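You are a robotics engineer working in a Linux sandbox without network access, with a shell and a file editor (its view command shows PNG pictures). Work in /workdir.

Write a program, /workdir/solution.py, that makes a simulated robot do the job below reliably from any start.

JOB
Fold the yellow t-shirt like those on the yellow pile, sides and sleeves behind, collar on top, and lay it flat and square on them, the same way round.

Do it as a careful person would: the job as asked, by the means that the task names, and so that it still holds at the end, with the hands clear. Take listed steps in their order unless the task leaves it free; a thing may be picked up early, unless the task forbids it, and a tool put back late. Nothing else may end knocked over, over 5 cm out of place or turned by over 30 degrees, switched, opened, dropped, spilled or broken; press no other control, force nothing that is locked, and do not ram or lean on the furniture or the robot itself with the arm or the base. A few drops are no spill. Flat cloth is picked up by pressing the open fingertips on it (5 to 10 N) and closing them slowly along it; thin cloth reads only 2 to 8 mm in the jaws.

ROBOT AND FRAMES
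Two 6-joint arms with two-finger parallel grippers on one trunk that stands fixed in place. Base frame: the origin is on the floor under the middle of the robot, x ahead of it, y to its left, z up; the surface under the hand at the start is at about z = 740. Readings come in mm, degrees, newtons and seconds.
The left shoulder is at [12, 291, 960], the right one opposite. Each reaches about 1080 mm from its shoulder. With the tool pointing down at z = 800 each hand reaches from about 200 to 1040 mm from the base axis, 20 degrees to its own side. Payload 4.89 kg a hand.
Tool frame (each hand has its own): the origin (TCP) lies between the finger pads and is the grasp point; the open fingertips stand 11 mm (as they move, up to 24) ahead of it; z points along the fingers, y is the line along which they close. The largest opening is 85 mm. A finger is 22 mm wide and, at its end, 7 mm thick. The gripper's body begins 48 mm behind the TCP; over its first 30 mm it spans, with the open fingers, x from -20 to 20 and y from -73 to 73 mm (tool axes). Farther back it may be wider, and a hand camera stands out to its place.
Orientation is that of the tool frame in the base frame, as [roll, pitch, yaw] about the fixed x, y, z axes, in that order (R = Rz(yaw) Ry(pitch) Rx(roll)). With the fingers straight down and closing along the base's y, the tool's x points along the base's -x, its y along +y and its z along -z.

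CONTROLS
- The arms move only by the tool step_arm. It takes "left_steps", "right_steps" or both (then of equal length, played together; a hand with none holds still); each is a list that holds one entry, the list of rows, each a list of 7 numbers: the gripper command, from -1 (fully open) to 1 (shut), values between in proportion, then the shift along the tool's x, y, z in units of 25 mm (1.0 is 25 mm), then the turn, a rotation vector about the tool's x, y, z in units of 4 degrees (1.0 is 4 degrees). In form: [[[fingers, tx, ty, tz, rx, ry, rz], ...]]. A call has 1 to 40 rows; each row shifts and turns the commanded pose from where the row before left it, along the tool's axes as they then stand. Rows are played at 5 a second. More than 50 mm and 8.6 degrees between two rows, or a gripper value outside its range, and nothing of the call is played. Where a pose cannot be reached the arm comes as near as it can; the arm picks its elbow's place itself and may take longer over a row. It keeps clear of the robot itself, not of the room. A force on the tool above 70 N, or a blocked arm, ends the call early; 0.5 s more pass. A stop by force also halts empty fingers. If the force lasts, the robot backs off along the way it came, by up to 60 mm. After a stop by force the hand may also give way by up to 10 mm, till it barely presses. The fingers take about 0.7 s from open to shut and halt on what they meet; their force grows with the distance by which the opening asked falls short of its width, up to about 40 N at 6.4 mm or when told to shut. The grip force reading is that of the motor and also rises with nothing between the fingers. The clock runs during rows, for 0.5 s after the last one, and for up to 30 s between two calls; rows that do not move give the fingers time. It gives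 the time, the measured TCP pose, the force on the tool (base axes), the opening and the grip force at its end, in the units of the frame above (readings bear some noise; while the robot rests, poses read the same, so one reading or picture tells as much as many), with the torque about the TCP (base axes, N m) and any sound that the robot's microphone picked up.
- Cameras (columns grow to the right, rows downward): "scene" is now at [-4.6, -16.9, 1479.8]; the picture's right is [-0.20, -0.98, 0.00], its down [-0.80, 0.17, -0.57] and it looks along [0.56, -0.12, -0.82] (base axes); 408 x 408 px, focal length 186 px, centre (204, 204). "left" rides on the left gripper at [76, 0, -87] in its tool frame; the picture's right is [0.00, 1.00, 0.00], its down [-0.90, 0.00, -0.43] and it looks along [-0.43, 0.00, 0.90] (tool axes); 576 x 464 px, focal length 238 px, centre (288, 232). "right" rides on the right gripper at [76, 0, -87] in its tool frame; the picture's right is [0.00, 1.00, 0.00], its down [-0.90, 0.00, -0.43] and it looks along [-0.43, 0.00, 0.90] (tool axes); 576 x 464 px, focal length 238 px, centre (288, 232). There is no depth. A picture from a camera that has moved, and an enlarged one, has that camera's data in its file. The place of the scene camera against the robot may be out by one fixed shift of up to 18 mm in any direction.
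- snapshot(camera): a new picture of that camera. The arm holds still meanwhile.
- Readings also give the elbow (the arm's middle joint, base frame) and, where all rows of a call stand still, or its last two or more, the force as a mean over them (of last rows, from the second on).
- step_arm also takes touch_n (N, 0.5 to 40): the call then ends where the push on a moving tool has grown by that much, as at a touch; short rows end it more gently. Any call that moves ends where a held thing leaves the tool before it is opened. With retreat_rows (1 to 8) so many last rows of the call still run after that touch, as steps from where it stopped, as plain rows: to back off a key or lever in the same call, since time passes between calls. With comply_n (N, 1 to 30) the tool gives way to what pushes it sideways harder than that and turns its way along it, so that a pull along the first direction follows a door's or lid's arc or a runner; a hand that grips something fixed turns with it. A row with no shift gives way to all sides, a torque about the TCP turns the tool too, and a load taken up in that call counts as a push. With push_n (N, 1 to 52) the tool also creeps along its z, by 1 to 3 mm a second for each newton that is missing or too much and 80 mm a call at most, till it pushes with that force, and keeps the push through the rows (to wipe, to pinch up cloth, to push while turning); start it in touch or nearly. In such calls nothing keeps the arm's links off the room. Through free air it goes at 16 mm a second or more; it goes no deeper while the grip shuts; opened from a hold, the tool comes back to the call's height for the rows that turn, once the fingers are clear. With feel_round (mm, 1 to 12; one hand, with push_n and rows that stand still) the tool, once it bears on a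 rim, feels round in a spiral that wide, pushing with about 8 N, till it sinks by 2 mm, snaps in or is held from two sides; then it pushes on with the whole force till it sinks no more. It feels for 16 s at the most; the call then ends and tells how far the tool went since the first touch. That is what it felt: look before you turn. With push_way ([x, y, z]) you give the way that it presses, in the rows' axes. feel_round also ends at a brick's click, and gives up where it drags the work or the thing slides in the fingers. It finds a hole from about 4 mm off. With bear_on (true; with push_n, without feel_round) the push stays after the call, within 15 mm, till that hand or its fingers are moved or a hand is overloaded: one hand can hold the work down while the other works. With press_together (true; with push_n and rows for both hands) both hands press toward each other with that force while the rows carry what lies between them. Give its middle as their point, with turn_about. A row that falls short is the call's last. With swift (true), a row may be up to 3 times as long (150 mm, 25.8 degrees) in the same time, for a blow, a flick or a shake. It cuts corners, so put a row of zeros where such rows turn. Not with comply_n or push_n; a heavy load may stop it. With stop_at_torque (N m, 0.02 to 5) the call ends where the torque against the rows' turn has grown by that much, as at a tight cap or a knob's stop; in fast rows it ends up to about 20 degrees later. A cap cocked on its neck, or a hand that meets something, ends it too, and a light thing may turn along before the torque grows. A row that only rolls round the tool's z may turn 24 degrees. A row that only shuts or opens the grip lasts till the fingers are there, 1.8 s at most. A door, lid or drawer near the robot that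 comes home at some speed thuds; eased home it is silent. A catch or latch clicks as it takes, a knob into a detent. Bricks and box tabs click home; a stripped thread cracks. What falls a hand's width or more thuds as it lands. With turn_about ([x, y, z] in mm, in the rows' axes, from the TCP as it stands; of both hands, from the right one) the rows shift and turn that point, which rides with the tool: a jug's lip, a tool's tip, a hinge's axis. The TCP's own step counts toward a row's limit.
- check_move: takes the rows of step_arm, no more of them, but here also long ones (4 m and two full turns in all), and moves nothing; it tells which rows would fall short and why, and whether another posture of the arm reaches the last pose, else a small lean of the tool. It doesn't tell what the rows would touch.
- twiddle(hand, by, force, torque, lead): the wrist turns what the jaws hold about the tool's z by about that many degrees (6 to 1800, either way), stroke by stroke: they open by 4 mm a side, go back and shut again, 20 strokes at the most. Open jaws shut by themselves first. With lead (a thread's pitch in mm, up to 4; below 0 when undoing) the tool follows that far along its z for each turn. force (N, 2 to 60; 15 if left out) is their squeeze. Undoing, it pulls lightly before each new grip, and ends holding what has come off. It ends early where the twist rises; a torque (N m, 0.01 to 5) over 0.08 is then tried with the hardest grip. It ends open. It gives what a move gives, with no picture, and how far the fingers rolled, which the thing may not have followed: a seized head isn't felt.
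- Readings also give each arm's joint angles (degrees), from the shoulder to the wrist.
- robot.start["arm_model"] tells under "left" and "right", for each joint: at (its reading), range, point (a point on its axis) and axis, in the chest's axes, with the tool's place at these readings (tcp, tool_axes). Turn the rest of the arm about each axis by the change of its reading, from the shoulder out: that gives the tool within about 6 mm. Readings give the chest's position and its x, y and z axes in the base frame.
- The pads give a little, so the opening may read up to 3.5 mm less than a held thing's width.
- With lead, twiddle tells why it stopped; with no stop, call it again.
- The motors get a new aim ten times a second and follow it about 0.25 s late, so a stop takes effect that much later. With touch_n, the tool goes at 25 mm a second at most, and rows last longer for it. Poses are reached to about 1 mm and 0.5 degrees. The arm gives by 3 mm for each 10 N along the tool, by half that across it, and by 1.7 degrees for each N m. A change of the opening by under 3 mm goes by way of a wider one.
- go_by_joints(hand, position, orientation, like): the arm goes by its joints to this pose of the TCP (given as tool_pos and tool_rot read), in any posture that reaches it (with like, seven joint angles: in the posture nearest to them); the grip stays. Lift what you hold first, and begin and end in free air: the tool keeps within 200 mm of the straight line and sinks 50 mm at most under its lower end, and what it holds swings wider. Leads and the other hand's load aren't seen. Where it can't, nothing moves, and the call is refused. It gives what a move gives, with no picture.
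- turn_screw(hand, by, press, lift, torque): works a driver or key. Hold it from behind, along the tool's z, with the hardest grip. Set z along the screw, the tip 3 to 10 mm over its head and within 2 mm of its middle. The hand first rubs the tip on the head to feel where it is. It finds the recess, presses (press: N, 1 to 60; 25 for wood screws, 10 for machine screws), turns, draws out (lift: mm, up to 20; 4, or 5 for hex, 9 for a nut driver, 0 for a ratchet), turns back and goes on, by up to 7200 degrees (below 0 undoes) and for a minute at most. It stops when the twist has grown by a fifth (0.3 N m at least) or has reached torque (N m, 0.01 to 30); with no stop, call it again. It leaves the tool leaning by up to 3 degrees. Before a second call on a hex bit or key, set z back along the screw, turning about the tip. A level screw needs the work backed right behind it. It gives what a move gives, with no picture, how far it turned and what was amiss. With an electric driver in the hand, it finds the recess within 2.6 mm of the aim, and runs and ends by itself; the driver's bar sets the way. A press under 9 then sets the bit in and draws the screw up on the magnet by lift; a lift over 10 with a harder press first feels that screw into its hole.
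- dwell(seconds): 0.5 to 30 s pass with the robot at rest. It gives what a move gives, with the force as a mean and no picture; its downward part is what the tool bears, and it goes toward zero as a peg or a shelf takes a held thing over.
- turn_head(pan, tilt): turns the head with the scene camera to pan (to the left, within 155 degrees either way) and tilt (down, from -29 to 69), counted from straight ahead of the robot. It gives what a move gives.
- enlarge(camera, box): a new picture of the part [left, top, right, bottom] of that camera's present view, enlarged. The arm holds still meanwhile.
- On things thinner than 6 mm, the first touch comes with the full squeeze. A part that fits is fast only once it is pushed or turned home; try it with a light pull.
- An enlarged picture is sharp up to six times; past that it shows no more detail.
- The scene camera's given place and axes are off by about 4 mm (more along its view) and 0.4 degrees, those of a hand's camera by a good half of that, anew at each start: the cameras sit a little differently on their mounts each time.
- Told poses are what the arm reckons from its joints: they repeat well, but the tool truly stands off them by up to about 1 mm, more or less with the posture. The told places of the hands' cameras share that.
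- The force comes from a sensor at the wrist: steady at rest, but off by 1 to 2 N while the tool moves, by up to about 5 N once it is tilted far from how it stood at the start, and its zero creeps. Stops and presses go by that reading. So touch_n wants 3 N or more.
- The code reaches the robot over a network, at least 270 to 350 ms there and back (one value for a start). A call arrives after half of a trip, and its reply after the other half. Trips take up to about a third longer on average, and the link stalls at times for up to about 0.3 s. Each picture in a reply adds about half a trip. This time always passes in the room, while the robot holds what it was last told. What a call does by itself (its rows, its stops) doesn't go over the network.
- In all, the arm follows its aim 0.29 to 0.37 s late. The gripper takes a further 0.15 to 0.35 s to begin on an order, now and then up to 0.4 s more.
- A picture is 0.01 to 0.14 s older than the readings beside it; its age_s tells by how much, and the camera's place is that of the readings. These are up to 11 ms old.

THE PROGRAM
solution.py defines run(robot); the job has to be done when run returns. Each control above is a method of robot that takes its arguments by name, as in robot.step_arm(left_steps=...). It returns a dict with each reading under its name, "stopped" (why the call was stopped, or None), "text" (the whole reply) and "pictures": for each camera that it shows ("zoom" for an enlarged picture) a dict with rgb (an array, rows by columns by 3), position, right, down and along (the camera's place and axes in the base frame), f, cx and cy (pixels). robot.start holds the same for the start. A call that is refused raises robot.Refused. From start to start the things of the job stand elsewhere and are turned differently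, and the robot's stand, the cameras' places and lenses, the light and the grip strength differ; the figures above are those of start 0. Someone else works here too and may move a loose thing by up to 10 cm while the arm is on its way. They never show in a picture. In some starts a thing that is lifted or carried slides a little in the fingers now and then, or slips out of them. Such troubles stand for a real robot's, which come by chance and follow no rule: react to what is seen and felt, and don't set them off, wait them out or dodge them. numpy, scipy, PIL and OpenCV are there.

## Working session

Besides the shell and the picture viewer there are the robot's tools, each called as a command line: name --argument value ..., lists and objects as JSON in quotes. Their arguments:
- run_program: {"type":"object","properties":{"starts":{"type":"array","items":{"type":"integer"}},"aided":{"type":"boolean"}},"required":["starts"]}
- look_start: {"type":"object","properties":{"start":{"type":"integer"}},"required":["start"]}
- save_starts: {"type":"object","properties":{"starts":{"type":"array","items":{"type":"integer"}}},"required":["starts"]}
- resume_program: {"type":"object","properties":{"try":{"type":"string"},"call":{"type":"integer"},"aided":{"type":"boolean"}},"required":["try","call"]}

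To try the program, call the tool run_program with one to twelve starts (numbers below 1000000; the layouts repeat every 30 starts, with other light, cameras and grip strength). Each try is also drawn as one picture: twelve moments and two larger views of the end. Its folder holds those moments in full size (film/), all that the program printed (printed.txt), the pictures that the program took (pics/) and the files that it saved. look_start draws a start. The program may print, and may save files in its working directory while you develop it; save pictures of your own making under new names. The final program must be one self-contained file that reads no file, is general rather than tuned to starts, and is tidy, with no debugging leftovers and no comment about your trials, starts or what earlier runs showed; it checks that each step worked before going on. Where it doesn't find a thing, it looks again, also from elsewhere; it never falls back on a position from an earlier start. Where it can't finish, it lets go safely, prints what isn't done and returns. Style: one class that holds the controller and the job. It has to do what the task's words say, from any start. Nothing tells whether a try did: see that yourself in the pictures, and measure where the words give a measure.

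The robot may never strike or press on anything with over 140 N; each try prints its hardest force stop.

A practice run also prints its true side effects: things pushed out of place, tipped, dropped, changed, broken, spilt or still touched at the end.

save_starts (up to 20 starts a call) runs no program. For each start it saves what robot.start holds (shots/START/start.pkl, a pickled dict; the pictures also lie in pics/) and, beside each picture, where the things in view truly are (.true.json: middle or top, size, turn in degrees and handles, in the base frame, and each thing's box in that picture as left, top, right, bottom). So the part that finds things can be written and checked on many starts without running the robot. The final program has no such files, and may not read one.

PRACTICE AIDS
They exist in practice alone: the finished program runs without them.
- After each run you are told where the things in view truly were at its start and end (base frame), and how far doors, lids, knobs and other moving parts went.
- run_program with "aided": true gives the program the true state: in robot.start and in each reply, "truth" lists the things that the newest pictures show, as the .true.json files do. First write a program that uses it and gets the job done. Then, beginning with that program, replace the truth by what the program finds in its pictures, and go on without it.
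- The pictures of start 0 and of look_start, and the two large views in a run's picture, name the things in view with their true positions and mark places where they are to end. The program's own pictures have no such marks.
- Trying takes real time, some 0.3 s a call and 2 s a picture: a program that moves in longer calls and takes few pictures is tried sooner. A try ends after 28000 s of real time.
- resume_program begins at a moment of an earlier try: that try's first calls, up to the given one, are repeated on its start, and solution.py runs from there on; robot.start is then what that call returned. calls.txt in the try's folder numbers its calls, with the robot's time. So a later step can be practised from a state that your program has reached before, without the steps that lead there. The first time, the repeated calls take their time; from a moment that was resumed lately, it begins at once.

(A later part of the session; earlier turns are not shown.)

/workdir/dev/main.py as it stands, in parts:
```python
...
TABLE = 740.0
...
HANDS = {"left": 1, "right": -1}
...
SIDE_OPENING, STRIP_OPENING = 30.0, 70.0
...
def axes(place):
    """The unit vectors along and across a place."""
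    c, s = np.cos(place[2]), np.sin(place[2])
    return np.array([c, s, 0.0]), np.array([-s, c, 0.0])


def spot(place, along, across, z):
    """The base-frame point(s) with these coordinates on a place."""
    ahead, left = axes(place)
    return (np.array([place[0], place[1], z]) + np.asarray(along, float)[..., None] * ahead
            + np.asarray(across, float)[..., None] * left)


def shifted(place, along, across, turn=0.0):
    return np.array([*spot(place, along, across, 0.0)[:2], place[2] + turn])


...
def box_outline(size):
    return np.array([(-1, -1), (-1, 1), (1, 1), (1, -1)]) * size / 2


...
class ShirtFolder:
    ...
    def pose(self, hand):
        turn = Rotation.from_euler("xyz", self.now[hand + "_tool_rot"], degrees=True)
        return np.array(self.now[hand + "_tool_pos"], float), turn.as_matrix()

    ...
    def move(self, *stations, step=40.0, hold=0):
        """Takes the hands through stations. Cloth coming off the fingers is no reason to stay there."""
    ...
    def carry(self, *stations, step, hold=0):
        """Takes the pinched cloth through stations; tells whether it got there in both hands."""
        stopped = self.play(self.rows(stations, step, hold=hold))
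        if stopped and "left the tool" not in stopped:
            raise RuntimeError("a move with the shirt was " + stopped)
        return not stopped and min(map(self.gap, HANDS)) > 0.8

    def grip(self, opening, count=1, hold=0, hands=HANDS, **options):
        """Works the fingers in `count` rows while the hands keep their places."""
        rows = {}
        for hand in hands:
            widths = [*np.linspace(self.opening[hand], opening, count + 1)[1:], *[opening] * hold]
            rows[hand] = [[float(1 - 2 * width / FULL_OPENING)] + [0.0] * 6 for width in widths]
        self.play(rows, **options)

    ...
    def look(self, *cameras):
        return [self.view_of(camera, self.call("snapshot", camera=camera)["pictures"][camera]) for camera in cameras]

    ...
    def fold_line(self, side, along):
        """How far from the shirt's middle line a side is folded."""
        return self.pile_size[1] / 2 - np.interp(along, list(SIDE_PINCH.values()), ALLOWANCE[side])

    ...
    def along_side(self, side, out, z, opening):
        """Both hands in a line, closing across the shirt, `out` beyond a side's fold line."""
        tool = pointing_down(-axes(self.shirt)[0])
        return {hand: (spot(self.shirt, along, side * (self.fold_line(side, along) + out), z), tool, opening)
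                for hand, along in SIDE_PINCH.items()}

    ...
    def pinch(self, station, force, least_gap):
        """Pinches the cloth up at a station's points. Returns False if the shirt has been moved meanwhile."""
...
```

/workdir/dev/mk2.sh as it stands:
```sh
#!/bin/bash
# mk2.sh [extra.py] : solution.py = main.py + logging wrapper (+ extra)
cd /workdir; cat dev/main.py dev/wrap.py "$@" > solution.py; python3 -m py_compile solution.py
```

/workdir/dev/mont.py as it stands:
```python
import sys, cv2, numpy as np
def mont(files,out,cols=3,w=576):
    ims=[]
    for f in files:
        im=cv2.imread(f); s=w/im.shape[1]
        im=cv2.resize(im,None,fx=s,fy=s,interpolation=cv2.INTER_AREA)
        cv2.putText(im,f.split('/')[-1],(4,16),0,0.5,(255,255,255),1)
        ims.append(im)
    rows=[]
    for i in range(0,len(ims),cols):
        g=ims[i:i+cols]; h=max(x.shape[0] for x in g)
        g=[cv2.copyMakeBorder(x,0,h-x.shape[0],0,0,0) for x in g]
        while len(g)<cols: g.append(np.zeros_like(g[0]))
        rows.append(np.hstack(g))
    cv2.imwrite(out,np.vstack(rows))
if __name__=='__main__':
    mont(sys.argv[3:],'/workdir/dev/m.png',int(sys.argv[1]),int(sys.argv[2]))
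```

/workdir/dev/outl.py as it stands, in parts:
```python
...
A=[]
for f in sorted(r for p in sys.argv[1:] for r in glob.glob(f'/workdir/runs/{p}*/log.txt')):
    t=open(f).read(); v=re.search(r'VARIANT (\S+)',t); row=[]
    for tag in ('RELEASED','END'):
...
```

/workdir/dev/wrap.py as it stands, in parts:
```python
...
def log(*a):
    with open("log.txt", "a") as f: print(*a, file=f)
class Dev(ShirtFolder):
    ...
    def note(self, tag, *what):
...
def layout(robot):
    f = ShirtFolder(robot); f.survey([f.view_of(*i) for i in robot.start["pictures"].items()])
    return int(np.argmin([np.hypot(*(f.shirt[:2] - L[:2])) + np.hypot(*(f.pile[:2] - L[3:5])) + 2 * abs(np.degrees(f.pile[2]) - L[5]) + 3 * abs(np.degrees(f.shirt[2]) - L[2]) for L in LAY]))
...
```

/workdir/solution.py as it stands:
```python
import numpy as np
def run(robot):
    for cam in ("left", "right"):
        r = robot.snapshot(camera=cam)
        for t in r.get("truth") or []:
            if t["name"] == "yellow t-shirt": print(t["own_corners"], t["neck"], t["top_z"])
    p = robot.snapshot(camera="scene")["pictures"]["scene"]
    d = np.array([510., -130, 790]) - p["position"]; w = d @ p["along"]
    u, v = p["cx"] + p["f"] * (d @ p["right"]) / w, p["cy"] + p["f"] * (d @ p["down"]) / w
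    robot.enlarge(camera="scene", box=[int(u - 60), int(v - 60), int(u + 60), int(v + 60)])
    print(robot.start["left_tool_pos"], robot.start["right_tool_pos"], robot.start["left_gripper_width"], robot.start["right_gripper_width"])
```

View /workdir/dev/m.png

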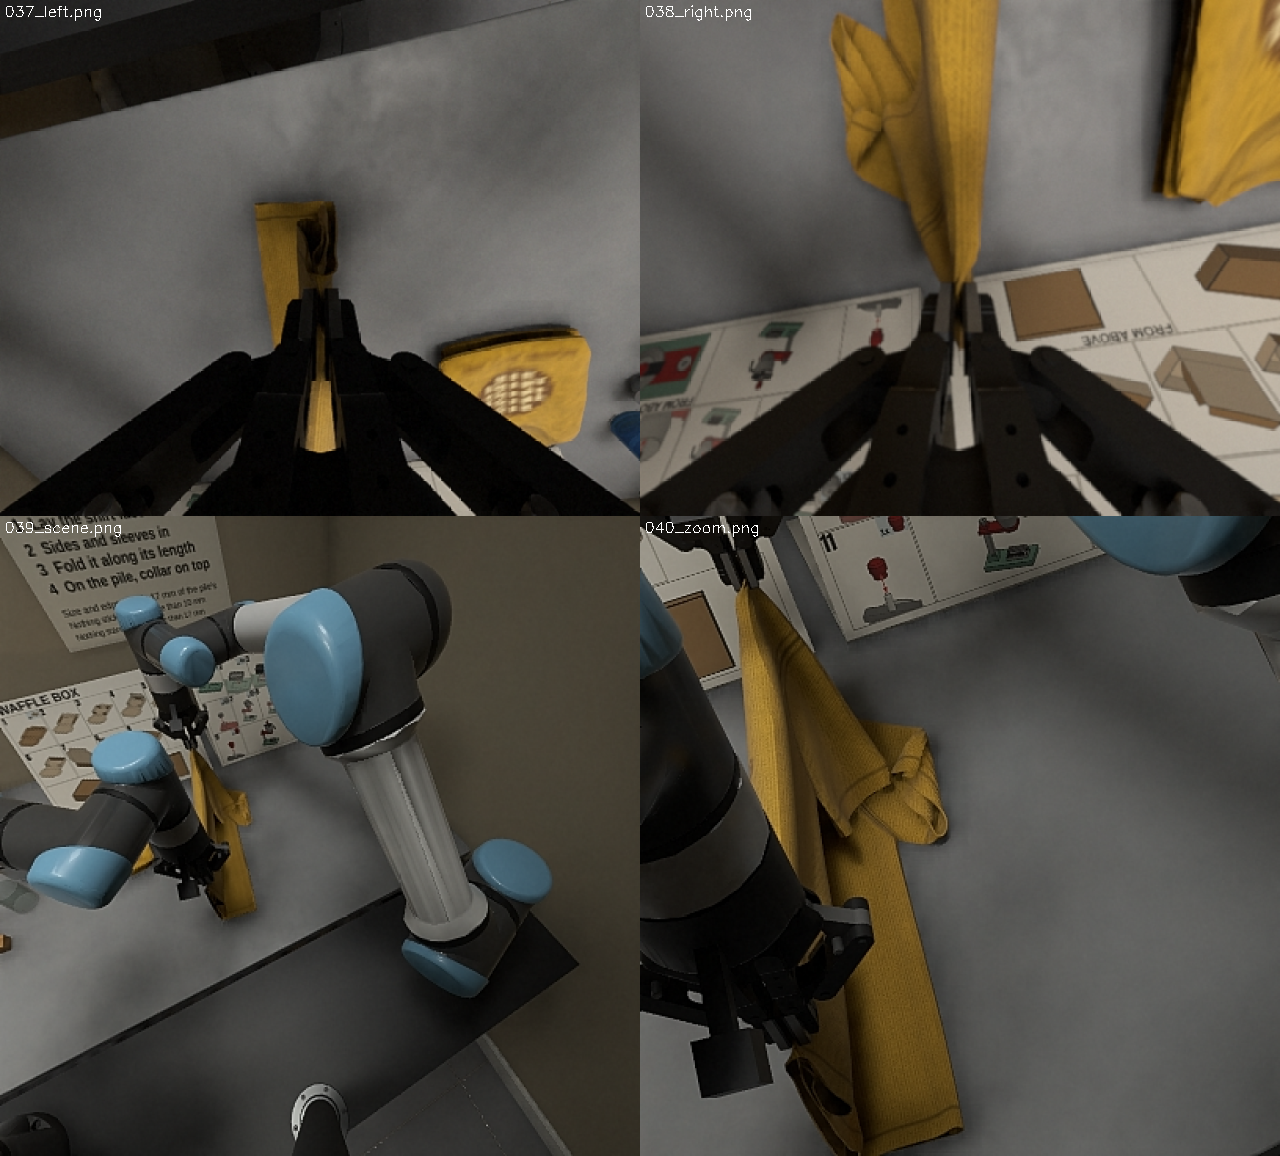

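```bash
cd /workdir && cat > dev/tips.py <<'E'
"""tips.py RUN...: true sleeve tips (relative to the true neck line) after fold 1, after fold 2 and at the end"""
import sys,glob,re,ast,numpy as np
for f in sorted((r for p in sys.argv[1:] for r in glob.glob(f'/workdir/runs/{p}*/log.txt')),key=lambda f:(re.findall(r'VARIANT (\S+)',open(f).read()),f)):
    t=open(f).read(); v=re.findall(r'VARIANT (\S+)',t)
    S=re.findall(r'^(?:SHIRT|END)[^\n]*\n     TRUE own (\[.*?\]\]) neck (\[.*?\]\]) outline (\[.*?\]\]) top (\S+)',t,re.M)
    if len(S)!=4: print(f.split('/')[-2],'has',len(S)); continue
    o=[np.array(ast.literal_eval(s[0])) for s in S]; n=[ast.literal_eval(s[1])[0] for s in S]; q=np.array(ast.literal_eval(S[3][2]))
    c=re.findall(r'^PINCH[^\n]*\n(?:[^\n]*\n){0,2}?   \.\d+ [^|]*\| l \[([^\]]*)\]',t,re.M)
    P=lambda k,i:'%3d %4d %2d'%tuple(o[k][i])
    print(f.split('/')[-2].replace('_start',' '),*v,'| f1 Ltip',P(1,3),'Lhem %3d'%o[1][0][1],'neck %3d'%n[1][1],'top',S[1][3][:-2],'| f2 Ltip',P(2,3),'Rtip',P(2,2),'hems %3d %3d'%(o[2][0][1],o[2][1][1]),'neck %3d'%n[2][1],'top',S[2][3][:-2],
          '| end L %3d R %3d neck %3d %3d box %4d %3d %3d %3d top'%(o[3][3][1],o[3][2][1],*n[3][:2],q[:,0].min(),q[:,0].max(),q[:,1].max(),q[:,1].min()),S[3][3][:-2])
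E
python3 dev/tips.py 020 019
```

```text
019 60 0 | f1 Ltip 340  -57  7 Lhem  11 neck   3 top 22 | f2 Ltip 351  -63  2 Rtip 350   52  4 hems  16 -15 neck   6 top 24 | end L -43 R  59 neck 103  -2 box -112  98  89 -90 top 33
020 72 0 | f1 Ltip 336  -58  1 Lhem   6 neck   5 top 21 | f2 Ltip 339  -68  1 Rtip 347   49  4 hems   2  -7 neck   0 top 23 | end L -29 R  62 neck  97   3 box -113  96 105 -84 top 31
020 75 0 | f1 Ltip 331  -62  1 Lhem  12 neck   1 top 21 | f2 Ltip 345  -66  1 Rtip 348   46  4 hems  15 -18 neck   0 top 24 | end L -44 R  60 neck 102   1 box -116  96 100 -86 top 38
020 78 0 | f1 Ltip 346  -60  1 Lhem  12 neck  -2 top 22 | f2 Ltip 352  -69  1 Rtip 345   30  5 hems  16 -17 neck  -1 top 26 | end L -50 R  35 neck 102  -1 box -112 103  89 -81 top 36
020 81 0 | f1 Ltip 347  -59  1 Lhem  19 neck  -2 top 22 | f2 Ltip 355  -68  1 Rtip 348   36  5 hems   4  -6 neck  -1 top 25 | end L -37 R  41 neck 114  -4 box -105 108  84 -83 top 39
019 61 1 | f1 Ltip 343  -56  1 Lhem  12 neck  -5 top 22 | f2 Ltip 354  -60  1 Rtip 350   42  5 hems   7 -12 neck  -4 top 25 | end L  55 R -61 neck  49 -21 box  -43  91  86 -87 top 258
020 73 1 | f1 Ltip 319  -18  1 Lhem   8 neck  -3 top 21 | f2 Ltip 323  -29  1 Rtip 348   36  5 hems   8 -18 neck  -8 top 25 | end L -16 R  55 neck 109 -12 box -106 101  88 -91 top 38
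020 76 1 | f1 Ltip 337  -48  1 Lhem  11 neck  -2 top 20 | f2 Ltip 343  -57  1 Rtip 346   35  5 hems   6 -13 neck  -7 top 25 | end L  -2 R  39 neck 111 -11 box  -99 107  79 -89 top 39
020 79 1 | f1 Ltip 340  -49  1 Lhem  12 neck   0 top 21 | f2 Ltip 348  -56  1 Rtip 346   59  5 hems  19 -14 neck  -2 top 25 | end L   7 R  50 neck 107  -3 box -102 102  94 -81 top 37
020_start82 has 5
019_start70 has 5
019 71 11 | f1 Ltip 343  -62  7 Lhem  12 neck   1 top 24 | f2 Ltip 348  -59  1 Rtip 346   54  5 hems  15 -12 neck  -2 top 25 | end L -22 R  56 neck 104  -5 box -109 105  94 -85 top 32
019_start62 has 5
020 74 2 | f1 Ltip 331  -50  1 Lhem  10 neck   3 top 22 | f2 Ltip 339  -56  1 Rtip 350   51  4 hems  17 -16 neck   0 top 24 | end L -41 R  57 neck 103   5 box -106 107  91 -81 top 31
020 77 2 | f1 Ltip 329  -33  1 Lhem   9 neck  -5 top 23 | f2 Ltip 348  -46  1 Rtip 348   44  5 hems  18 -18 neck  -5 top 26 | end L -38 R  57 neck 117  -5 box  -98 112 100 -86 top 33
020 80 2 | f1 Ltip 330  -40  1 Lhem   7 neck -10 top 21 | f2 Ltip 337  -36  1 Rtip 340   31  5 hems  17 -17 neck  -7 top 26 | end L  -7 R  43 neck 118  -4 box  -95 131  95 -81 top 38
020_start83 has 3
019 63 3 | f1 Ltip 342  -66  1 Lhem  11 neck  -4 top 20 | f2 Ltip 351  -71  1 Rtip 347   41  5 hems   3 -21 neck  -7 top 25 | end L -44 R  63 neck 106   5 box -104 107  91 -76 top 35
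019_start64 has 8
019_start65 has 6
019_start66 has 3
019_start67 has 9
019_start68 has 2
019 69 9 | f1 Ltip 336  -65  2 Lhem   9 neck   2 top 21 | f2 Ltip 342  -68  1 Rtip 348   47  4 hems  12  -8 neck   1 top 24 | end L -41 R  55 neck  92  -8 box -117  85  96 -94 top 36
```

```bash
cd /workdir && cat > dev/x7.py <<'E'
class X(Dev):
    """lift height variants"""
    def fold_side(self, side):
        if not self.pinch(self.along_side(side, 0, TABLE + 3, SIDE_OPENING), 6, 2.2):
            return
        z = np.mean([self.pose(hand)[0][2] for hand in HANDS])
        h1, d1, h2, d2, shift = self.V[self.var]; height, back = h2, d2
        if not self.folded:
            corners = spot(self.pile, *box_outline(self.pile_size).T, 0.0)
            room = min((corners - spot(self.shirt, 0, self.fold_line(side, 0), 0.0)) @ axes(self.shirt)[1])
            shift = float(np.clip(room - 110, 45, 110)); height, back = h1, d1
        def at(out, height, opening=0.0):
            return self.along_side(side, out, z + height, opening)
        self.carry(at(-10, 30), at(shift - back, height), step=20.0, hold=2)
        self.look("right"); self.note("top", shift)
        self.carry(at(shift - 10, 8), at(shift, 6), step=15.0, hold=1)
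        self.grip(SIDE_OPENING, hold=1)
        self.move(at(shift + 15, 40, SIDE_OPENING), at(shift, 120, SIDE_OPENING))
        self.shirt = shifted(self.shirt, 0, side * shift)
        self.folded.add(side); self.untidy.discard(side); self.attempts[side] += 1
    V = [(176, 190, 172, 190, 30), (176, 190, 182, 190, 30), (188, 190, 172, 190, 18)]
def run(robot):
    x = X(robot); x.var = layout(robot) % 3
    log("VARIANT", x.var)
    x.run()
E
dev/mk2.sh dev/x7.py
```

```text
(no output)
```

run_program --starts '[84,85,86,87,88,89,90,91,92,93,94,95]' --aided true

```text
start 84: the program ran to its end; ended at 144 s after 71 calls; force stops 0; side effects: none; picture: runs/024_start84/film.png
truly, at the start (base frame, mm): yellow t-shirt middle [532.0, -168.0, 742.0], its own corners (two of the hem, then the upper outer ends) [[300.0, -3.0, 742.0], [302.0, -336.0, 742.0], [648.0, -419.0, 743.0], [645.0, 85.0, 743.0]], the middle of its top edge [735.0, -167.0, 742.0], 100% lying open; leaflet middle [882.0, 120.0, 873.0], turned -90.0 degrees; folded yellow t-shirt middle [460.0, 253.0, 771.0], turned -87.0 degrees; folded yellow t-shirt middle [470.0, 258.0, 750.0], turned -90.0 degrees; grounds cup middle [657.0, 428.0, 774.0], turned -90.0 degrees; water tank middle [743.0, 428.0, 787.0], turned -90.0 degrees; coffee flask middle [570.0, 428.0, 776.0], turned -90.0 degrees
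truly, at the end (base frame, mm): yellow t-shirt middle [453.0, 253.0, 795.0], its own corners (two of the hem, then the upper outer ends) [[535.0, 265.0, 790.0], [522.0, 243.0, 792.0], [492.0, 308.0, 798.0], [510.0, 209.0, 795.0]], the middle of its top edge [575.0, 247.0, 782.0], 28% lying open; folded yellow t-shirt middle [460.0, 253.0, 771.0], turned -87.0 degrees; folded yellow t-shirt middle [470.0, 258.0, 750.0], turned -90.0 degrees; coffee flask middle [570.0, 428.0, 776.0], turned -90.0 degrees; drip needle middle [480.0, 477.0, 792.0], turned 90.0 degrees; grounds cup middle [657.0, 428.0, 774.0], turned -90.0 degrees; drip needle middle [480.0, 533.0, 792.0], turned 90.0 degrees; water tank middle [743.0, 428.0, 787.0], turned -90.0 degrees; leaflet middle [882.0, 120.0, 873.0], turned -90.0 degrees; cork funnel middle [560.0, 515.0, 748.0], turned 90.0 degrees; mesh filter middle [647.0, 515.0, 770.0], turned 90.0 degrees
Done: the folded shirt lies flat and square on the pile.

start 85: the program ran to its end; ended at 146 s after 75 calls; force stops 0; side effects: none; picture: runs/024_start85/film.png
truly, at the start (base frame, mm): yellow t-shirt middle [600.0, -201.0, 742.0], its own corners (two of the hem, then the upper outer ends) [[379.0, -21.0, 742.0], [359.0, -354.0, 742.0], [700.0, -460.0, 743.0], [730.0, 44.0, 743.0]], the middle of its top edge [803.0, -213.0, 742.0], 100% lying open; folded yellow t-shirt middle [649.0, 252.0, 771.0], turned -103.0 degrees; folded yellow t-shirt middle [658.0, 252.0, 750.0], turned -106.0 degrees
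truly, at the end (base frame, mm): yellow t-shirt middle [641.0, 261.0, 796.0], its own corners (two of the hem, then the upper outer ends) [[706.0, 268.0, 783.0], [713.0, 231.0, 787.0], [704.0, 302.0, 802.0], [671.0, 256.0, 793.0]], the middle of its top edge [754.0, 236.0, 783.0], 28% lying open; folded yellow t-shirt middle [649.0, 253.0, 771.0], turned -103.0 degrees; folded yellow t-shirt middle [658.0, 252.0, 750.0], turned -106.0 degrees; coffee flask middle [670.0, 428.0, 776.0], turned -90.0 degrees; leaflet middle [982.0, 120.0, 873.0], turned -90.0 degrees; grounds cup middle [757.0, 428.0, 774.0], turned -90.0 degrees; water tank middle [843.0, 428.0, 787.0], turned -90.0 degrees; drip needle middle [580.0, 477.0, 792.0], turned 90.0 degrees; drip needle middle [580.0, 533.0, 792.0], turned 90.0 degrees; mesh filter middle [747.0, 515.0, 770.0], turned 90.0 degrees; cork funnel middle [660.0, 515.0, 748.0], turned 90.0 degrees
Done: the folded shirt lies flat and square on the pile.

start 86: the program ran to its end; ended at 143 s after 71 calls; force stops 0; side effects: none; picture: runs/024_start86/film.png
truly, at the start (base frame, mm): yellow t-shirt middle [498.0, -208.0, 742.0], its own corners (two of the hem, then the upper outer ends) [[290.0, -13.0, 742.0], [247.0, -343.0, 742.0], [579.0, -472.0, 742.0], [644.0, 28.0, 743.0]], the middle of its top edge [699.0, -234.0, 742.0], 100% lying open; folded yellow t-shirt middle [511.0, 245.0, 771.0], turned -82.0 degrees; folded yellow t-shirt middle [522.0, 255.0, 750.0], turned -84.0 degrees; leaflet middle [882.0, 120.0, 873.0], turned -90.0 degrees
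truly, at the end (base frame, mm): yellow t-shirt middle [495.0, 245.0, 797.0], its own corners (two of the hem, then the upper outer ends) [[538.0, 250.0, 783.0], [557.0, 251.0, 785.0], [524.0, 303.0, 793.0], [545.0, 208.0, 795.0]], the middle of its top edge [608.0, 258.0, 783.0], 26% lying open; folded yellow t-shirt middle [511.0, 245.0, 771.0], turned -82.0 degrees; folded yellow t-shirt middle [522.0, 255.0, 750.0], turned -84.0 degrees; coffee flask middle [570.0, 428.0, 776.0], turned -90.0 degrees; grounds cup middle [657.0, 428.0, 774.0], turned -90.0 degrees; drip needle middle [480.0, 477.0, 792.0], turned 90.0 degrees; leaflet middle [882.0, 120.0, 873.0], turned -90.0 degrees; water tank middle [743.0, 428.0, 787.0], turned -90.0 degrees; drip needle middle [480.0, 533.0, 792.0], turned 90.0 degrees; cork funnel middle [560.0, 515.0, 748.0], turned 90.0 degrees; mesh filter middle [647.0, 515.0, 770.0], turned 90.0 degrees
Done: the folded shirt lies flat and square on the pile.

start 87: the program ran to its end; ended at 141 s after 71 calls; force stops 0; side effects: none; picture: runs/024_start87/film.png
truly, at the start (base frame, mm): yellow t-shirt middle [531.0, -229.0, 742.0], its own corners (two of the hem, then the upper outer ends) [[302.0, -59.0, 742.0], [297.0, -392.0, 742.0], [640.0, -483.0, 743.0], [649.0, 22.0, 743.0]], the middle of its top edge [734.0, -232.0, 742.0], 100% lying open; folded yellow t-shirt middle [589.0, 243.0, 771.0], turned -98.0 degrees; folded yellow t-shirt middle [598.0, 239.0, 750.0], turned -101.0 degrees; leaflet middle [882.0, 120.0, 873.0], turned -90.0 degrees
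truly, at the end (base frame, mm): yellow t-shirt middle [584.0, 247.0, 797.0], its own corners (two of the hem, then the upper outer ends) [[662.0, 236.0, 786.0], [645.0, 229.0, 784.0], [641.0, 296.0, 798.0], [629.0, 203.0, 799.0]], the middle of its top edge [697.0, 219.0, 783.0], 27% lying open; folded yellow t-shirt middle [589.0, 243.0, 771.0], turned -98.0 degrees; folded yellow t-shirt middle [598.0, 239.0, 750.0], turned -101.0 degrees; leaflet middle [882.0, 120.0, 873.0], turned -90.0 degrees; grounds cup middle [657.0, 428.0, 774.0], turned -90.0 degrees; coffee flask middle [570.0, 428.0, 776.0], turned -90.0 degrees; water tank middle [743.0, 428.0, 787.0], turned -90.0 degrees; drip needle middle [480.0, 477.0, 792.0], turned 90.0 degrees; mesh filter middle [647.0, 515.0, 770.0], turned 90.0 degrees; cork funnel middle [560.0, 515.0, 748.0], turned 90.0 degrees; drip needle middle [480.0, 533.0, 792.0], turned 90.0 degrees
Done: the folded shirt lies flat and square on the pile.

start 88: the program ran to its end; ended at 136 s after 71 calls; force stops 0; side effects: none; picture: runs/024_start88/film.png
truly, at the start (base frame, mm): yellow t-shirt middle [526.0, -184.0, 742.0], its own corners (two of the hem, then the upper outer ends) [[286.0, -31.0, 742.0], [304.0, -363.0, 742.0], [655.0, -430.0, 743.0], [627.0, 74.0, 743.0]], the middle of its top edge [729.0, -173.0, 742.0], 100% lying open; folded yellow t-shirt middle [569.0, 232.0, 771.0], turned -96.0 degrees; folded yellow t-shirt middle [579.0, 230.0, 750.0], turned -98.0 degrees; leaflet middle [882.0, 120.0, 873.0], turned -90.0 degrees
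truly, at the end (base frame, mm): yellow t-shirt middle [559.0, 229.0, 794.0], its own corners (two of the hem, then the upper outer ends) [[636.0, 250.0, 783.0], [626.0, 199.0, 793.0], [608.0, 281.0, 802.0], [620.0, 208.0, 786.0]], the middle of its top edge [677.0, 200.0, 783.0], 30% lying open; folded yellow t-shirt middle [569.0, 232.0, 771.0], turned -96.0 degrees; folded yellow t-shirt middle [579.0, 230.0, 750.0], turned -98.0 degrees; leaflet middle [882.0, 120.0, 873.0], turned -90.0 degrees; coffee flask middle [570.0, 428.0, 776.0], turned -90.0 degrees; grounds cup middle [657.0, 428.0, 774.0], turned -90.0 degrees; water tank middle [743.0, 428.0, 787.0], turned -90.0 degrees; drip needle middle [480.0, 477.0, 792.0], turned 90.0 degrees; mesh filter middle [647.0, 515.0, 770.0], turned 90.0 degrees
Done: the folded shirt lies flat and square on the pile.

start 89: the program ran to its end; ended at 139 s after 71 calls; force stops 0; side effects: none; picture: runs/024_start89/film.png
truly, at the start (base frame, mm): yellow t-shirt middle [527.0, -228.0, 742.0], its own corners (two of the hem, then the upper outer ends) [[288.0, -72.0, 742.0], [304.0, -405.0, 742.0], [654.0, -474.0, 743.0], [630.0, 30.0, 743.0]], the middle of its top edge [730.0, -218.0, 742.0], 100% lying open; leaflet middle [882.0, 120.0, 873.0], turned -90.0 degrees; folded yellow t-shirt middle [441.0, 269.0, 771.0], turned -100.0 degrees; folded yellow t-shirt middle [451.0, 266.0, 750.0], turned -103.0 degrees; grounds cup middle [657.0, 428.0, 774.0], turned -90.0 degrees
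truly, at the end (base frame, mm): yellow t-shirt middle [432.0, 276.0, 796.0], its own corners (two of the hem, then the upper outer ends) [[515.0, 271.0, 788.0], [498.0, 259.0, 794.0], [485.0, 333.0, 794.0], [488.0, 222.0, 801.0]], the middle of its top edge [545.0, 254.0, 783.0], 26% lying open; folded yellow t-shirt middle [442.0, 269.0, 771.0], turned -100.0 degrees; folded yellow t-shirt middle [451.0, 266.0, 750.0], turned -103.0 degrees; drip needle middle [480.0, 477.0, 792.0], turned 90.0 degrees; coffee flask middle [570.0, 428.0, 776.0], turned -90.0 degrees; grounds cup middle [657.0, 428.0, 774.0], turned -90.0 degrees; drip needle middle [480.0, 533.0, 792.0], turned 90.0 degrees; water tank middle [743.0, 428.0, 787.0], turned -90.0 degrees; cork funnel middle [560.0, 515.0, 748.0], turned 90.0 degrees
Done: the folded shirt lies flat and square on the pile.

start 90: the program ran to its end; ended at 138 s after 71 calls; force stops 0; side effects: none; picture: runs/024_start90/film.png
truly, at the start (base frame, mm): yellow t-shirt middle [506.0, -191.0, 742.0], its own corners (two of the hem, then the upper outer ends) [[261.0, -46.0, 742.0], [290.0, -377.0, 742.0], [642.0, -433.0, 743.0], [598.0, 70.0, 743.0]], the middle of its top edge [708.0, -174.0, 742.0], 100% lying open; folded yellow t-shirt middle [529.0, 237.0, 771.0], turned -79.0 degrees; leaflet middle [882.0, 120.0, 873.0], turned -90.0 degrees; folded yellow t-shirt middle [539.0, 249.0, 750.0], turned -82.0 degrees; grounds cup middle [657.0, 428.0, 774.0], turned -90.0 degrees; water tank middle [743.0, 428.0, 787.0], turned -90.0 degrees; coffee flask middle [570.0, 428.0, 776.0], turned -90.0 degrees
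truly, at the end (base frame, mm): yellow t-shirt middle [521.0, 242.0, 796.0], its own corners (two of the hem, then the upper outer ends) [[590.0, 269.0, 787.0], [588.0, 249.0, 785.0], [548.0, 295.0, 799.0], [585.0, 250.0, 797.0]], the middle of its top edge [641.0, 252.0, 788.0], 26% lying open; folded yellow t-shirt middle [529.0, 237.0, 771.0], turned -79.0 degrees; folded yellow t-shirt middle [539.0, 249.0, 750.0], turned -82.0 degrees; coffee flask middle [570.0, 428.0, 776.0], turned -90.0 degrees; leaflet middle [882.0, 120.0, 873.0], turned -90.0 degrees; grounds cup middle [657.0, 428.0, 774.0], turned -90.0 degrees; water tank middle [743.0, 428.0, 787.0], turned -90.0 degrees; drip needle middle [480.0, 477.0, 792.0], turned 90.0 degrees; drip needle middle [480.0, 533.0, 792.0], turned 90.0 degrees; leaflet middle [882.0, -330.0, 873.0], turned -90.0 degrees; mesh filter middle [647.0, 515.0, 770.0], turned 90.0 degrees; cork funnel middle [560.0, 515.0, 748.0], turned 90.0 degrees
Done: the folded shirt lies flat and square on the pile.

start 91: the program ran to its end; ended at 149 s after 71 calls; force stops 0; side effects: none; picture: runs/024_start91/film.png
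truly, at the start (base frame, mm): yellow t-shirt middle [478.0, -222.0, 742.0], its own corners (two of the hem, then the upper outer ends) [[271.0, -25.0, 742.0], [226.0, -355.0, 742.0], [558.0, -487.0, 743.0], [626.0, 13.0, 743.0]], the middle of its top edge [679.0, -249.0, 742.0], 100% lying open; folded yellow t-shirt middle [451.0, 255.0, 771.0], turned -93.0 degrees; leaflet middle [882.0, 120.0, 873.0], turned -90.0 degrees; folded yellow t-shirt middle [461.0, 255.0, 750.0], turned -95.0 degrees; leaflet middle [882.0, -330.0, 873.0], turned -90.0 degrees
truly, at the end (base frame, mm): yellow t-shirt middle [438.0, 254.0, 796.0], its own corners (two of the hem, then the upper outer ends) [[525.0, 274.0, 786.0], [497.0, 231.0, 786.0], [483.0, 308.0, 799.0], [491.0, 242.0, 794.0]], the middle of its top edge [556.0, 246.0, 783.0], 27% lying open; folded yellow t-shirt middle [451.0, 255.0, 771.0], turned -93.0 degrees; folded yellow t-shirt middle [461.0, 255.0, 750.0], turned -95.0 degrees; coffee flask middle [570.0, 428.0, 776.0], turned -90.0 degrees; drip needle middle [480.0, 477.0, 792.0], turned 90.0 degrees; grounds cup middle [657.0, 428.0, 774.0], turned -90.0 degrees; drip needle middle [480.0, 533.0, 792.0], turned 90.0 degrees; water tank middle [743.0, 428.0, 787.0], turned -90.0 degrees; cork funnel middle [560.0, 515.0, 748.0], turned 90.0 degrees; leaflet middle [882.0, 120.0, 873.0], turned -90.0 degrees
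Done: the folded shirt lies flat and square on the pile.

start 92: the program ran to its end; ended at 134 s after 71 calls; force stops 0; side effects: none; picture: runs/024_start92/film.png
truly, at the start (base frame, mm): yellow t-shirt middle [485.0, -310.0, 742.0], its own corners (two of the hem, then the upper outer ends) [[237.0, -169.0, 742.0], [273.0, -500.0, 742.0], [626.0, -549.0, 743.0], [572.0, -47.0, 743.0]], the middle of its top edge [687.0, -289.0, 742.0], 100% lying open; folded yellow t-shirt middle [487.0, 121.0, 771.0], turned -88.0 degrees; folded yellow t-shirt middle [497.0, 126.0, 750.0], turned -90.0 degrees; leaflet middle [882.0, 20.0, 873.0], turned -90.0 degrees; coffee flask middle [570.0, 328.0, 776.0], turned -90.0 degrees; grounds cup middle [657.0, 328.0, 774.0], turned -90.0 degrees; water tank middle [743.0, 328.0, 787.0], turned -90.0 degrees
truly, at the end (base frame, mm): yellow t-shirt middle [476.0, 126.0, 795.0], its own corners (two of the hem, then the upper outer ends) [[546.0, 146.0, 783.0], [531.0, 117.0, 786.0], [511.0, 177.0, 796.0], [511.0, 98.0, 797.0]], the middle of its top edge [596.0, 132.0, 787.0], 26% lying open; folded yellow t-shirt middle [487.0, 121.0, 771.0], turned -88.0 degrees; folded yellow t-shirt middle [497.0, 126.0, 750.0], turned -90.0 degrees; coffee flask middle [570.0, 328.0, 776.0], turned -90.0 degrees; drip needle middle [480.0, 377.0, 792.0], turned 90.0 degrees; grounds cup middle [657.0, 328.0, 774.0], turned -90.0 degrees; leaflet middle [882.0, 20.0, 873.0], turned -90.0 degrees; water tank middle [743.0, 328.0, 787.0], turned -90.0 degrees; drip needle middle [480.0, 433.0, 792.0], turned 90.0 degrees
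Done: the folded shirt lies flat and square on the pile.

start 93: the program ran to its end; ended at 157 s after 71 calls; force stops 0; side effects: none; picture: runs/024_start93/film.png
truly, at the start (base frame, mm): yellow t-shirt middle [515.0, -213.0, 742.0], its own corners (two of the hem, then the upper outer ends) [[282.0, -49.0, 742.0], [286.0, -382.0, 742.0], [633.0, -464.0, 743.0], [626.0, 41.0, 743.0]], the middle of its top edge [718.0, -210.0, 742.0], 100% lying open; folded yellow t-shirt middle [479.0, 224.0, 771.0], turned -85.0 degrees; folded yellow t-shirt middle [491.0, 231.0, 750.0], turned -88.0 degrees; leaflet middle [882.0, 120.0, 873.0], turned -90.0 degrees
truly, at the end (base frame, mm): yellow t-shirt middle [470.0, 224.0, 796.0], its own corners (two of the hem, then the upper outer ends) [[546.0, 249.0, 788.0], [527.0, 211.0, 785.0], [533.0, 266.0, 803.0], [497.0, 243.0, 789.0]], the middle of its top edge [587.0, 229.0, 783.0], 28% lying open; folded yellow t-shirt middle [479.0, 224.0, 771.0], turned -85.0 degrees; folded yellow t-shirt middle [491.0, 231.0, 750.0], turned -88.0 degrees; coffee flask middle [570.0, 428.0, 776.0], turned -90.0 degrees; drip needle middle [480.0, 477.0, 792.0], turned 90.0 degrees; grounds cup middle [657.0, 428.0, 774.0], turned -90.0 degrees; leaflet middle [882.0, 120.0, 873.0], turned -90.0 degrees; water tank middle [743.0, 428.0, 787.0], turned -90.0 degrees; drip needle middle [480.0, 533.0, 792.0], turned 90.0 degrees
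Done: the folded shirt lies flat and square on the pile.

start 94: the program ran to its end; ended at 143 s after 71 calls; force stops 0; side effects: none; picture: runs/024_start94/film.png
truly, at the start (base frame, mm): yellow t-shirt middle [506.0, -227.0, 742.0], its own corners (two of the hem, then the upper outer ends) [[254.0, -93.0, 742.0], [299.0, -423.0, 742.0], [654.0, -462.0, 743.0], [586.0, 38.0, 743.0]], the middle of its top edge [707.0, -200.0, 742.0], 100% lying open; leaflet middle [882.0, 120.0, 873.0], turned -90.0 degrees; folded yellow t-shirt middle [518.0, 226.0, 771.0], turned -104.0 degrees; folded yellow t-shirt middle [528.0, 226.0, 750.0], turned -107.0 degrees; water tank middle [743.0, 428.0, 787.0], turned -90.0 degrees; grounds cup middle [657.0, 428.0, 774.0], turned -90.0 degrees; coffee flask middle [570.0, 428.0, 776.0], turned -90.0 degrees
truly, at the end (base frame, mm): yellow t-shirt middle [509.0, 230.0, 796.0], its own corners (two of the hem, then the upper outer ends) [[589.0, 240.0, 785.0], [564.0, 198.0, 786.0], [565.0, 279.0, 806.0], [539.0, 215.0, 803.0]], the middle of its top edge [612.0, 187.0, 783.0], 28% lying open; folded yellow t-shirt middle [518.0, 226.0, 771.0], turned -104.0 degrees; folded yellow t-shirt middle [528.0, 226.0, 750.0], turned -107.0 degrees; coffee flask middle [570.0, 428.0, 776.0], turned -90.0 degrees; leaflet middle [882.0, 120.0, 873.0], turned -90.0 degrees; grounds cup middle [657.0, 428.0, 774.0], turned -90.0 degrees; drip needle middle [480.0, 477.0, 792.0], turned 90.0 degrees; water tank middle [743.0, 428.0, 787.0], turned -90.0 degrees
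Done: the folded shirt lies flat and square on the pile.

start 95: the program ran to its end; ended at 138 s after 71 calls; force stops 0; side effects: none; picture: runs/024_start95/film.png
truly, at the start (base frame, mm): yellow t-shirt middle [513.0, -197.0, 742.0], its own corners (two of the hem, then the upper outer ends) [[313.0, 6.0, 742.0], [257.0, -322.0, 742.0], [584.0, -464.0, 743.0], [668.0, 33.0, 743.0]], the middle of its top edge [713.0, -231.0, 742.0], 100% lying open; folded yellow t-shirt middle [618.0, 230.0, 771.0], turned -78.0 degrees; folded yellow t-shirt middle [629.0, 242.0, 750.0], turned -81.0 degrees; leaflet middle [882.0, 120.0, 873.0], turned -90.0 degrees
truly, at the end (base frame, mm): yellow t-shirt middle [614.0, 228.0, 796.0], its own corners (two of the hem, then the upper outer ends) [[680.0, 258.0, 784.0], [683.0, 224.0, 784.0], [638.0, 300.0, 799.0], [666.0, 222.0, 795.0]], the middle of its top edge [731.0, 230.0, 783.0], 27% lying open; folded yellow t-shirt middle [618.0, 230.0, 771.0], turned -78.0 degrees; folded yellow t-shirt middle [629.0, 242.0, 750.0], turned -81.0 degrees; leaflet middle [882.0, 120.0, 873.0], turned -90.0 degrees; leaflet middle [882.0, -330.0, 873.0], turned -90.0 degrees; water tank middle [743.0, 428.0, 787.0], turned -90.0 degrees; grounds cup middle [657.0, 428.0, 774.0], turned -90.0 degrees; coffee flask middle [570.0, 428.0, 776.0], turned -90.0 degrees; drip needle middle [480.0, 477.0, 792.0], turned 90.0 degrees; mesh filter middle [647.0, 515.0, 770.0], turned 90.0 degrees; tank lid middle [733.0, 515.0, 748.0], turned 90.0 degrees
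Done: the folded shirt lies flat and square on the pile.
```

```bash
cd /workdir && cp dev/main.py solution.py && python3 dev/tips.py 024; cd dev; python3 ends.py 024 >/dev/null; grep -E "^(PINCH|CARRY|SHIRT|REPILE)" ../runs/024_start85/log.txt | cut -c1-80
```

```text
024 84 0 | f1 Ltip 340  -45  1 Lhem  17 neck  -4 top 21 | f2 Ltip 352  -57  1 Rtip 346   49  4 hems  14 -14 neck  -5 top 24 | end L -47 R  53 neck 115 -12 box -104 105  88 -91 top 37
024 87 0 | f1 Ltip 327  -38  1 Lhem   9 neck  -6 top 21 | f2 Ltip 338  -39  1 Rtip 351   51  5 hems  14 -15 neck  -4 top 24 | end L -34 R  60 neck 110  -9 box -100 104  99 -89 top 39
024 90 0 | f1 Ltip 344  -49  2 Lhem  11 neck  -5 top 22 | f2 Ltip 352  -51  2 Rtip 342   55  4 hems  26 -15 neck  -2 top 25 | end L   2 R  53 neck 113  -7 box -102 111  89 -80 top 40
024 93 0 | f1 Ltip 334  -65  1 Lhem  14 neck   2 top 21 | f2 Ltip 343  -53  1 Rtip 351   62  5 hems  33 -24 neck  -3 top 25 | end L  17 R  37 neck 108  -4 box -107 105  93 -94 top 38
024 85 1 | f1 Ltip 335  -50  8 Lhem  11 neck   2 top 21 | f2 Ltip 343  -50  2 Rtip 348   63  9 hems  31 -19 neck  -1 top 24 | end L   8 R  60 neck 106   7 box -103 103  95 -81 top 37
024 88 1 | f1 Ltip 341  -50  1 Lhem  15 neck  -3 top 21 | f2 Ltip 350  -41  1 Rtip 348   71  7 hems  33 -23 neck  -9 top 22 | end L -19 R  53 neck 111 -21 box -107 102  91 -100 top 34
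024 91 1 | f1 Ltip 339  -67  1 Lhem  13 neck   4 top 21 | f2 Ltip 346  -62  1 Rtip 351   63  7 hems  30 -18 neck   1 top 21 | end L -11 R  55 neck 105  -3 box -106  95  94 -90 top 37
024 94 1 | f1 Ltip 332  -32  1 Lhem  11 neck  -6 top 21 | f2 Ltip 338  -27  1 Rtip 348   69  5 hems  24 -23 neck  -7 top 22 | end L  -6 R  63 neck 101 -15 box -107 105  93 -90 top 41
024 86 2 | f1 Ltip 331  -47  1 Lhem   9 neck  -4 top 21 | f2 Ltip 338  -61  1 Rtip 350   47  5 hems  -4 -12 neck  -4 top 25 | end L -41 R  56 neck  98  -1 box -112 101  98 -79 top 41
024 89 2 | f1 Ltip 341  -55  1 Lhem  15 neck  -5 top 22 | f2 Ltip 345  -64  1 Rtip 345   53  5 hems  16 -17 neck   2 top 26 | end L -38 R  70 neck 104   3 box -108 100 101 -83 top 36
024 92 2 | f1 Ltip 342  -37  1 Lhem  13 neck  -2 top 22 | f2 Ltip 344  -48  1 Rtip 346   51  4 hems  16 -14 neck  -3 top 24 | end L -24 R  55 neck 109   7 box -108 115  94 -80 top 39
024 95 2 | f1 Ltip 321  -22  1 Lhem  11 neck -10 top 21 | f2 Ltip 327  -18  1 Rtip 339   67  5 hems  29 -22 neck  -7 top 25 | end L -18 R  64 neck 111 -23 box -102 103  86 -99 top 35
SHIRT #7 t9.8 [ 369.55 -189.25   -0.06] set() set()
PINCH #13 t20.9 True [3.2 3.6]
CARRY #14 t24.6 True [2.9 3.6]
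CARRY #16 t29.8 True [2.9 3.6]
SHIRT #21 t35.6 [379.41 -70.97  -0.05] {1} set()
PINCH #27 t51.9 True [3.6 3.6]
CARRY #28 t55.8 True [3.6 3.6]
CARRY #30 t61.0 True [3.6 3.6]
SHIRT #36 t70.2 [ 374.81 -100.41   -0.08] {1, -1} set()
PINCH #42 t84.5 True [8.8 8.8]
CARRY #43 t87.5 True [8.8 8.8]
CARRY #45 t91.3 True [8.8 8.5]
REPILE #47 t91.3 True [652.74 258.88  -0.19]
CARRY #49 t94.1 True [8.8 8.5]
REPILE #51 t94.1 False [652.74 258.88  -0.19]
CARRY #52 t99.6 True [8.8 8.5]
```

View /workdir/dev/m.png

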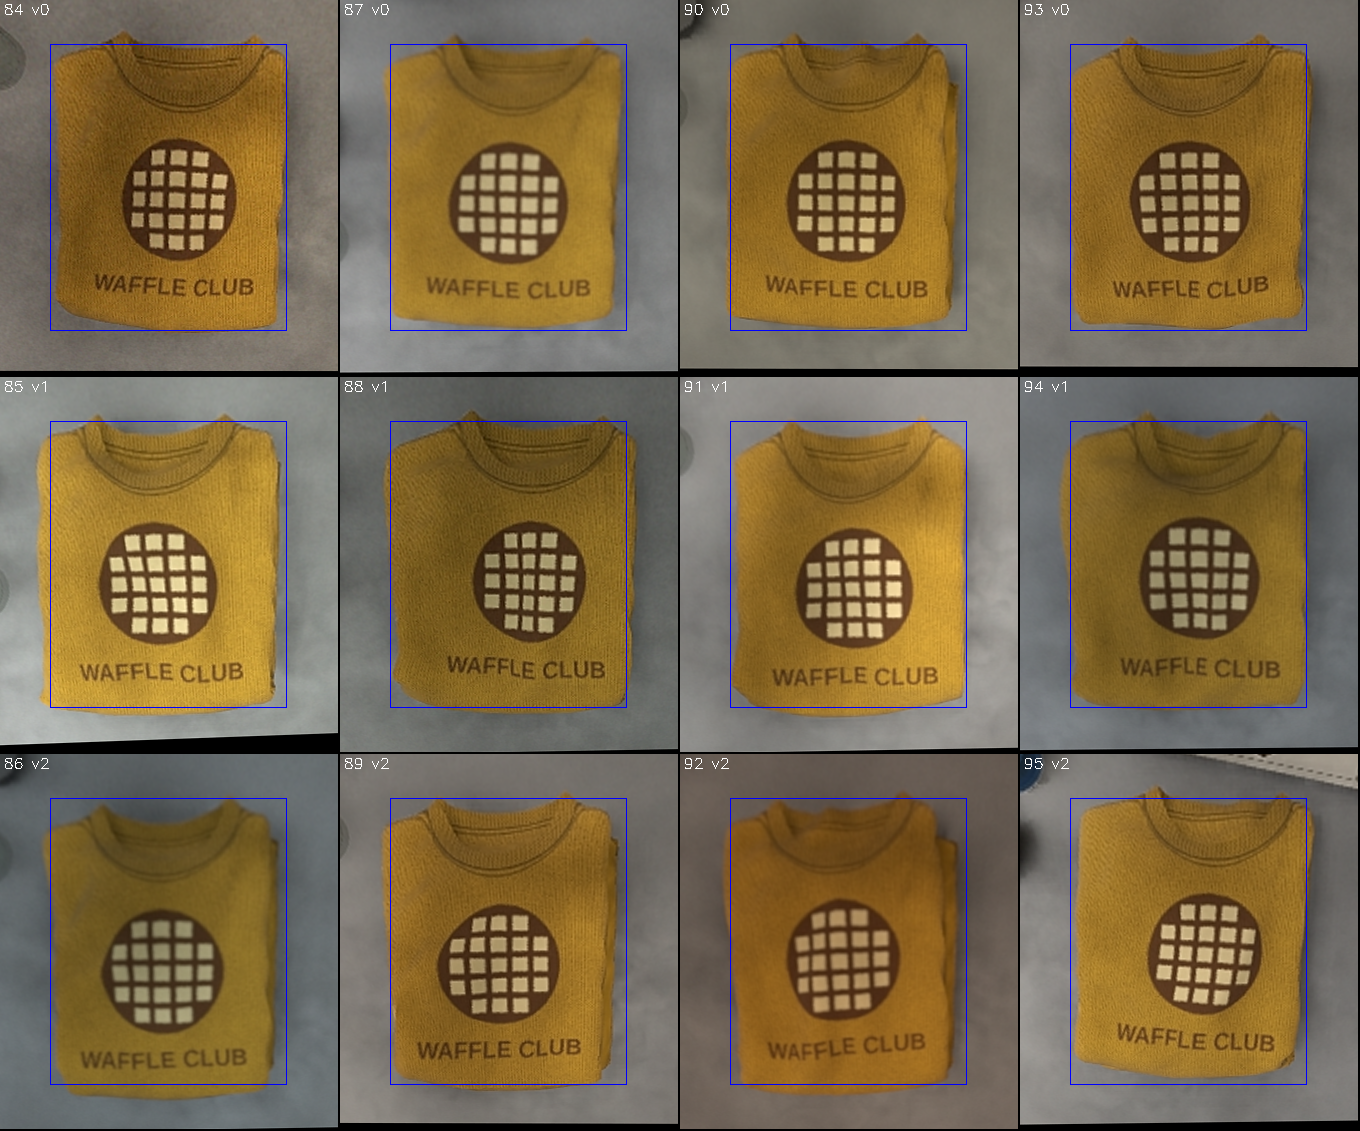

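```bash
cd /workdir && python3 - <<'E'
import glob,re,ast,numpy as np
for f in sorted(glob.glob('runs/024*/log.txt'),key=lambda f:(re.findall(r'VARIANT (\S+)',open(f).read()),f)):
    t=open(f).read()
    T=re.findall(r'^TOP \S+ \S+ (\S+)\n     TRUE own (\[.*?\]\]) neck (\[.*?\]\])',t,re.M)
    S=re.findall(r'^SHIRT[^\n]*\n     TRUE own (\[.*?\]\]) neck (\[.*?\]\])',t,re.M)
    sh=float(T[0][0]); o=ast.literal_eval(T[0][1]); o2=ast.literal_eval(T[1][1]); s=ast.literal_eval(S[1][0]); n=ast.literal_eval(S[1][1])[0]
    hand=88+sh-190
    print(f[9:16],re.findall(r'VARIANT (\S+)',t)[0],'shift %3.0f'%sh,'top1: tip along %d out %3.0f z %2d'%(o[3][0],o[3][1]-hand,o[3][2]),'hem out %3.0f z %d'%(o[0][1]-hand+7,o[0][2]),'| after: tip-neck %d'%(s[3][1]-n[1]),'neck',n[1],'| top2: Rtip',o2[2],'Ltip',o2[3],'Lhem',o2[0])
E
python3 dev/mont.py 4 360 $(for s in 93 91 89 86 87 94 92 95; do ls runs/024_start$s/pics/*_right.png | sed -n 4p; done)
```

```text
start84 0 shift 110 top1: tip along 353 out  16 z 29 hem out   8 z 105 | after: tip-neck -41 neck -4 | top2: Rtip [342, 48, 11] Ltip [343, -53, 1] Lhem [7, 13, 2]
start87 0 shift 110 top1: tip along 350 out  25 z 33 hem out   5 z 105 | after: tip-neck -32 neck -6 | top2: Rtip [340, 50, 11] Ltip [327, -44, 1] Lhem [-2, 7, 2]
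start90 0 shift 110 top1: tip along 349 out  26 z 32 hem out   5 z 107 | after: tip-neck -44 neck -5 | top2: Rtip [341, 47, 11] Ltip [346, -56, 10] Lhem [5, 12, 2]
start93 0 shift 110 top1: tip along 345 out  16 z 22 hem out   8 z 107 | after: tip-neck -67 neck 2 | top2: Rtip [348, 52, 20] Ltip [335, -70, 1] Lhem [0, 14, 2]
start85 1 shift 110 top1: tip along 352 out  16 z 21 hem out   2 z 100 | after: tip-neck -52 neck 2 | top2: Rtip [351, 61, 28] Ltip [339, -64, 6] Lhem [2, 12, 2]
start88 1 shift 110 top1: tip along 349 out  17 z 30 hem out   5 z 102 | after: tip-neck -47 neck -3 | top2: Rtip [343, 65, 19] Ltip [342, -56, 1] Lhem [4, 15, 2]
start91 1 shift 110 top1: tip along 347 out  13 z 20 hem out   3 z 103 | after: tip-neck -71 neck 4 | top2: Rtip [348, 62, 27] Ltip [340, -70, 1] Lhem [-1, 14, 2]
start94 1 shift 110 top1: tip along 350 out  20 z 31 hem out  11 z 107 | after: tip-neck -26 neck -6 | top2: Rtip [343, 61, 21] Ltip [331, -41, 1] Lhem [-1, 8, 2]
start86 2 shift 110 top1: tip along 346 out  11 z 36 hem out   6 z 117 | after: tip-neck -43 neck -4 | top2: Rtip [346, 53, 12] Ltip [330, -52, 4] Lhem [3, 9, 2]
start89 2 shift 110 top1: tip along 349 out  16 z 41 hem out   8 z 120 | after: tip-neck -50 neck -5 | top2: Rtip [343, 54, 12] Ltip [341, -62, 1] Lhem [4, 12, 2]
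start92 2 shift 110 top1: tip along 349 out  26 z 45 hem out   9 z 119 | after: tip-neck -35 neck -2 | top2: Rtip [344, 56, 12] Ltip [342, -42, 1] Lhem [7, 13, 2]
start95 2 shift 110 top1: tip along 349 out  26 z 47 hem out   6 z 119 | after: tip-neck -12 neck -10 | top2: Rtip [341, 52, 12] Ltip [321, -31, 1] Lhem [5, 11, 2]
```

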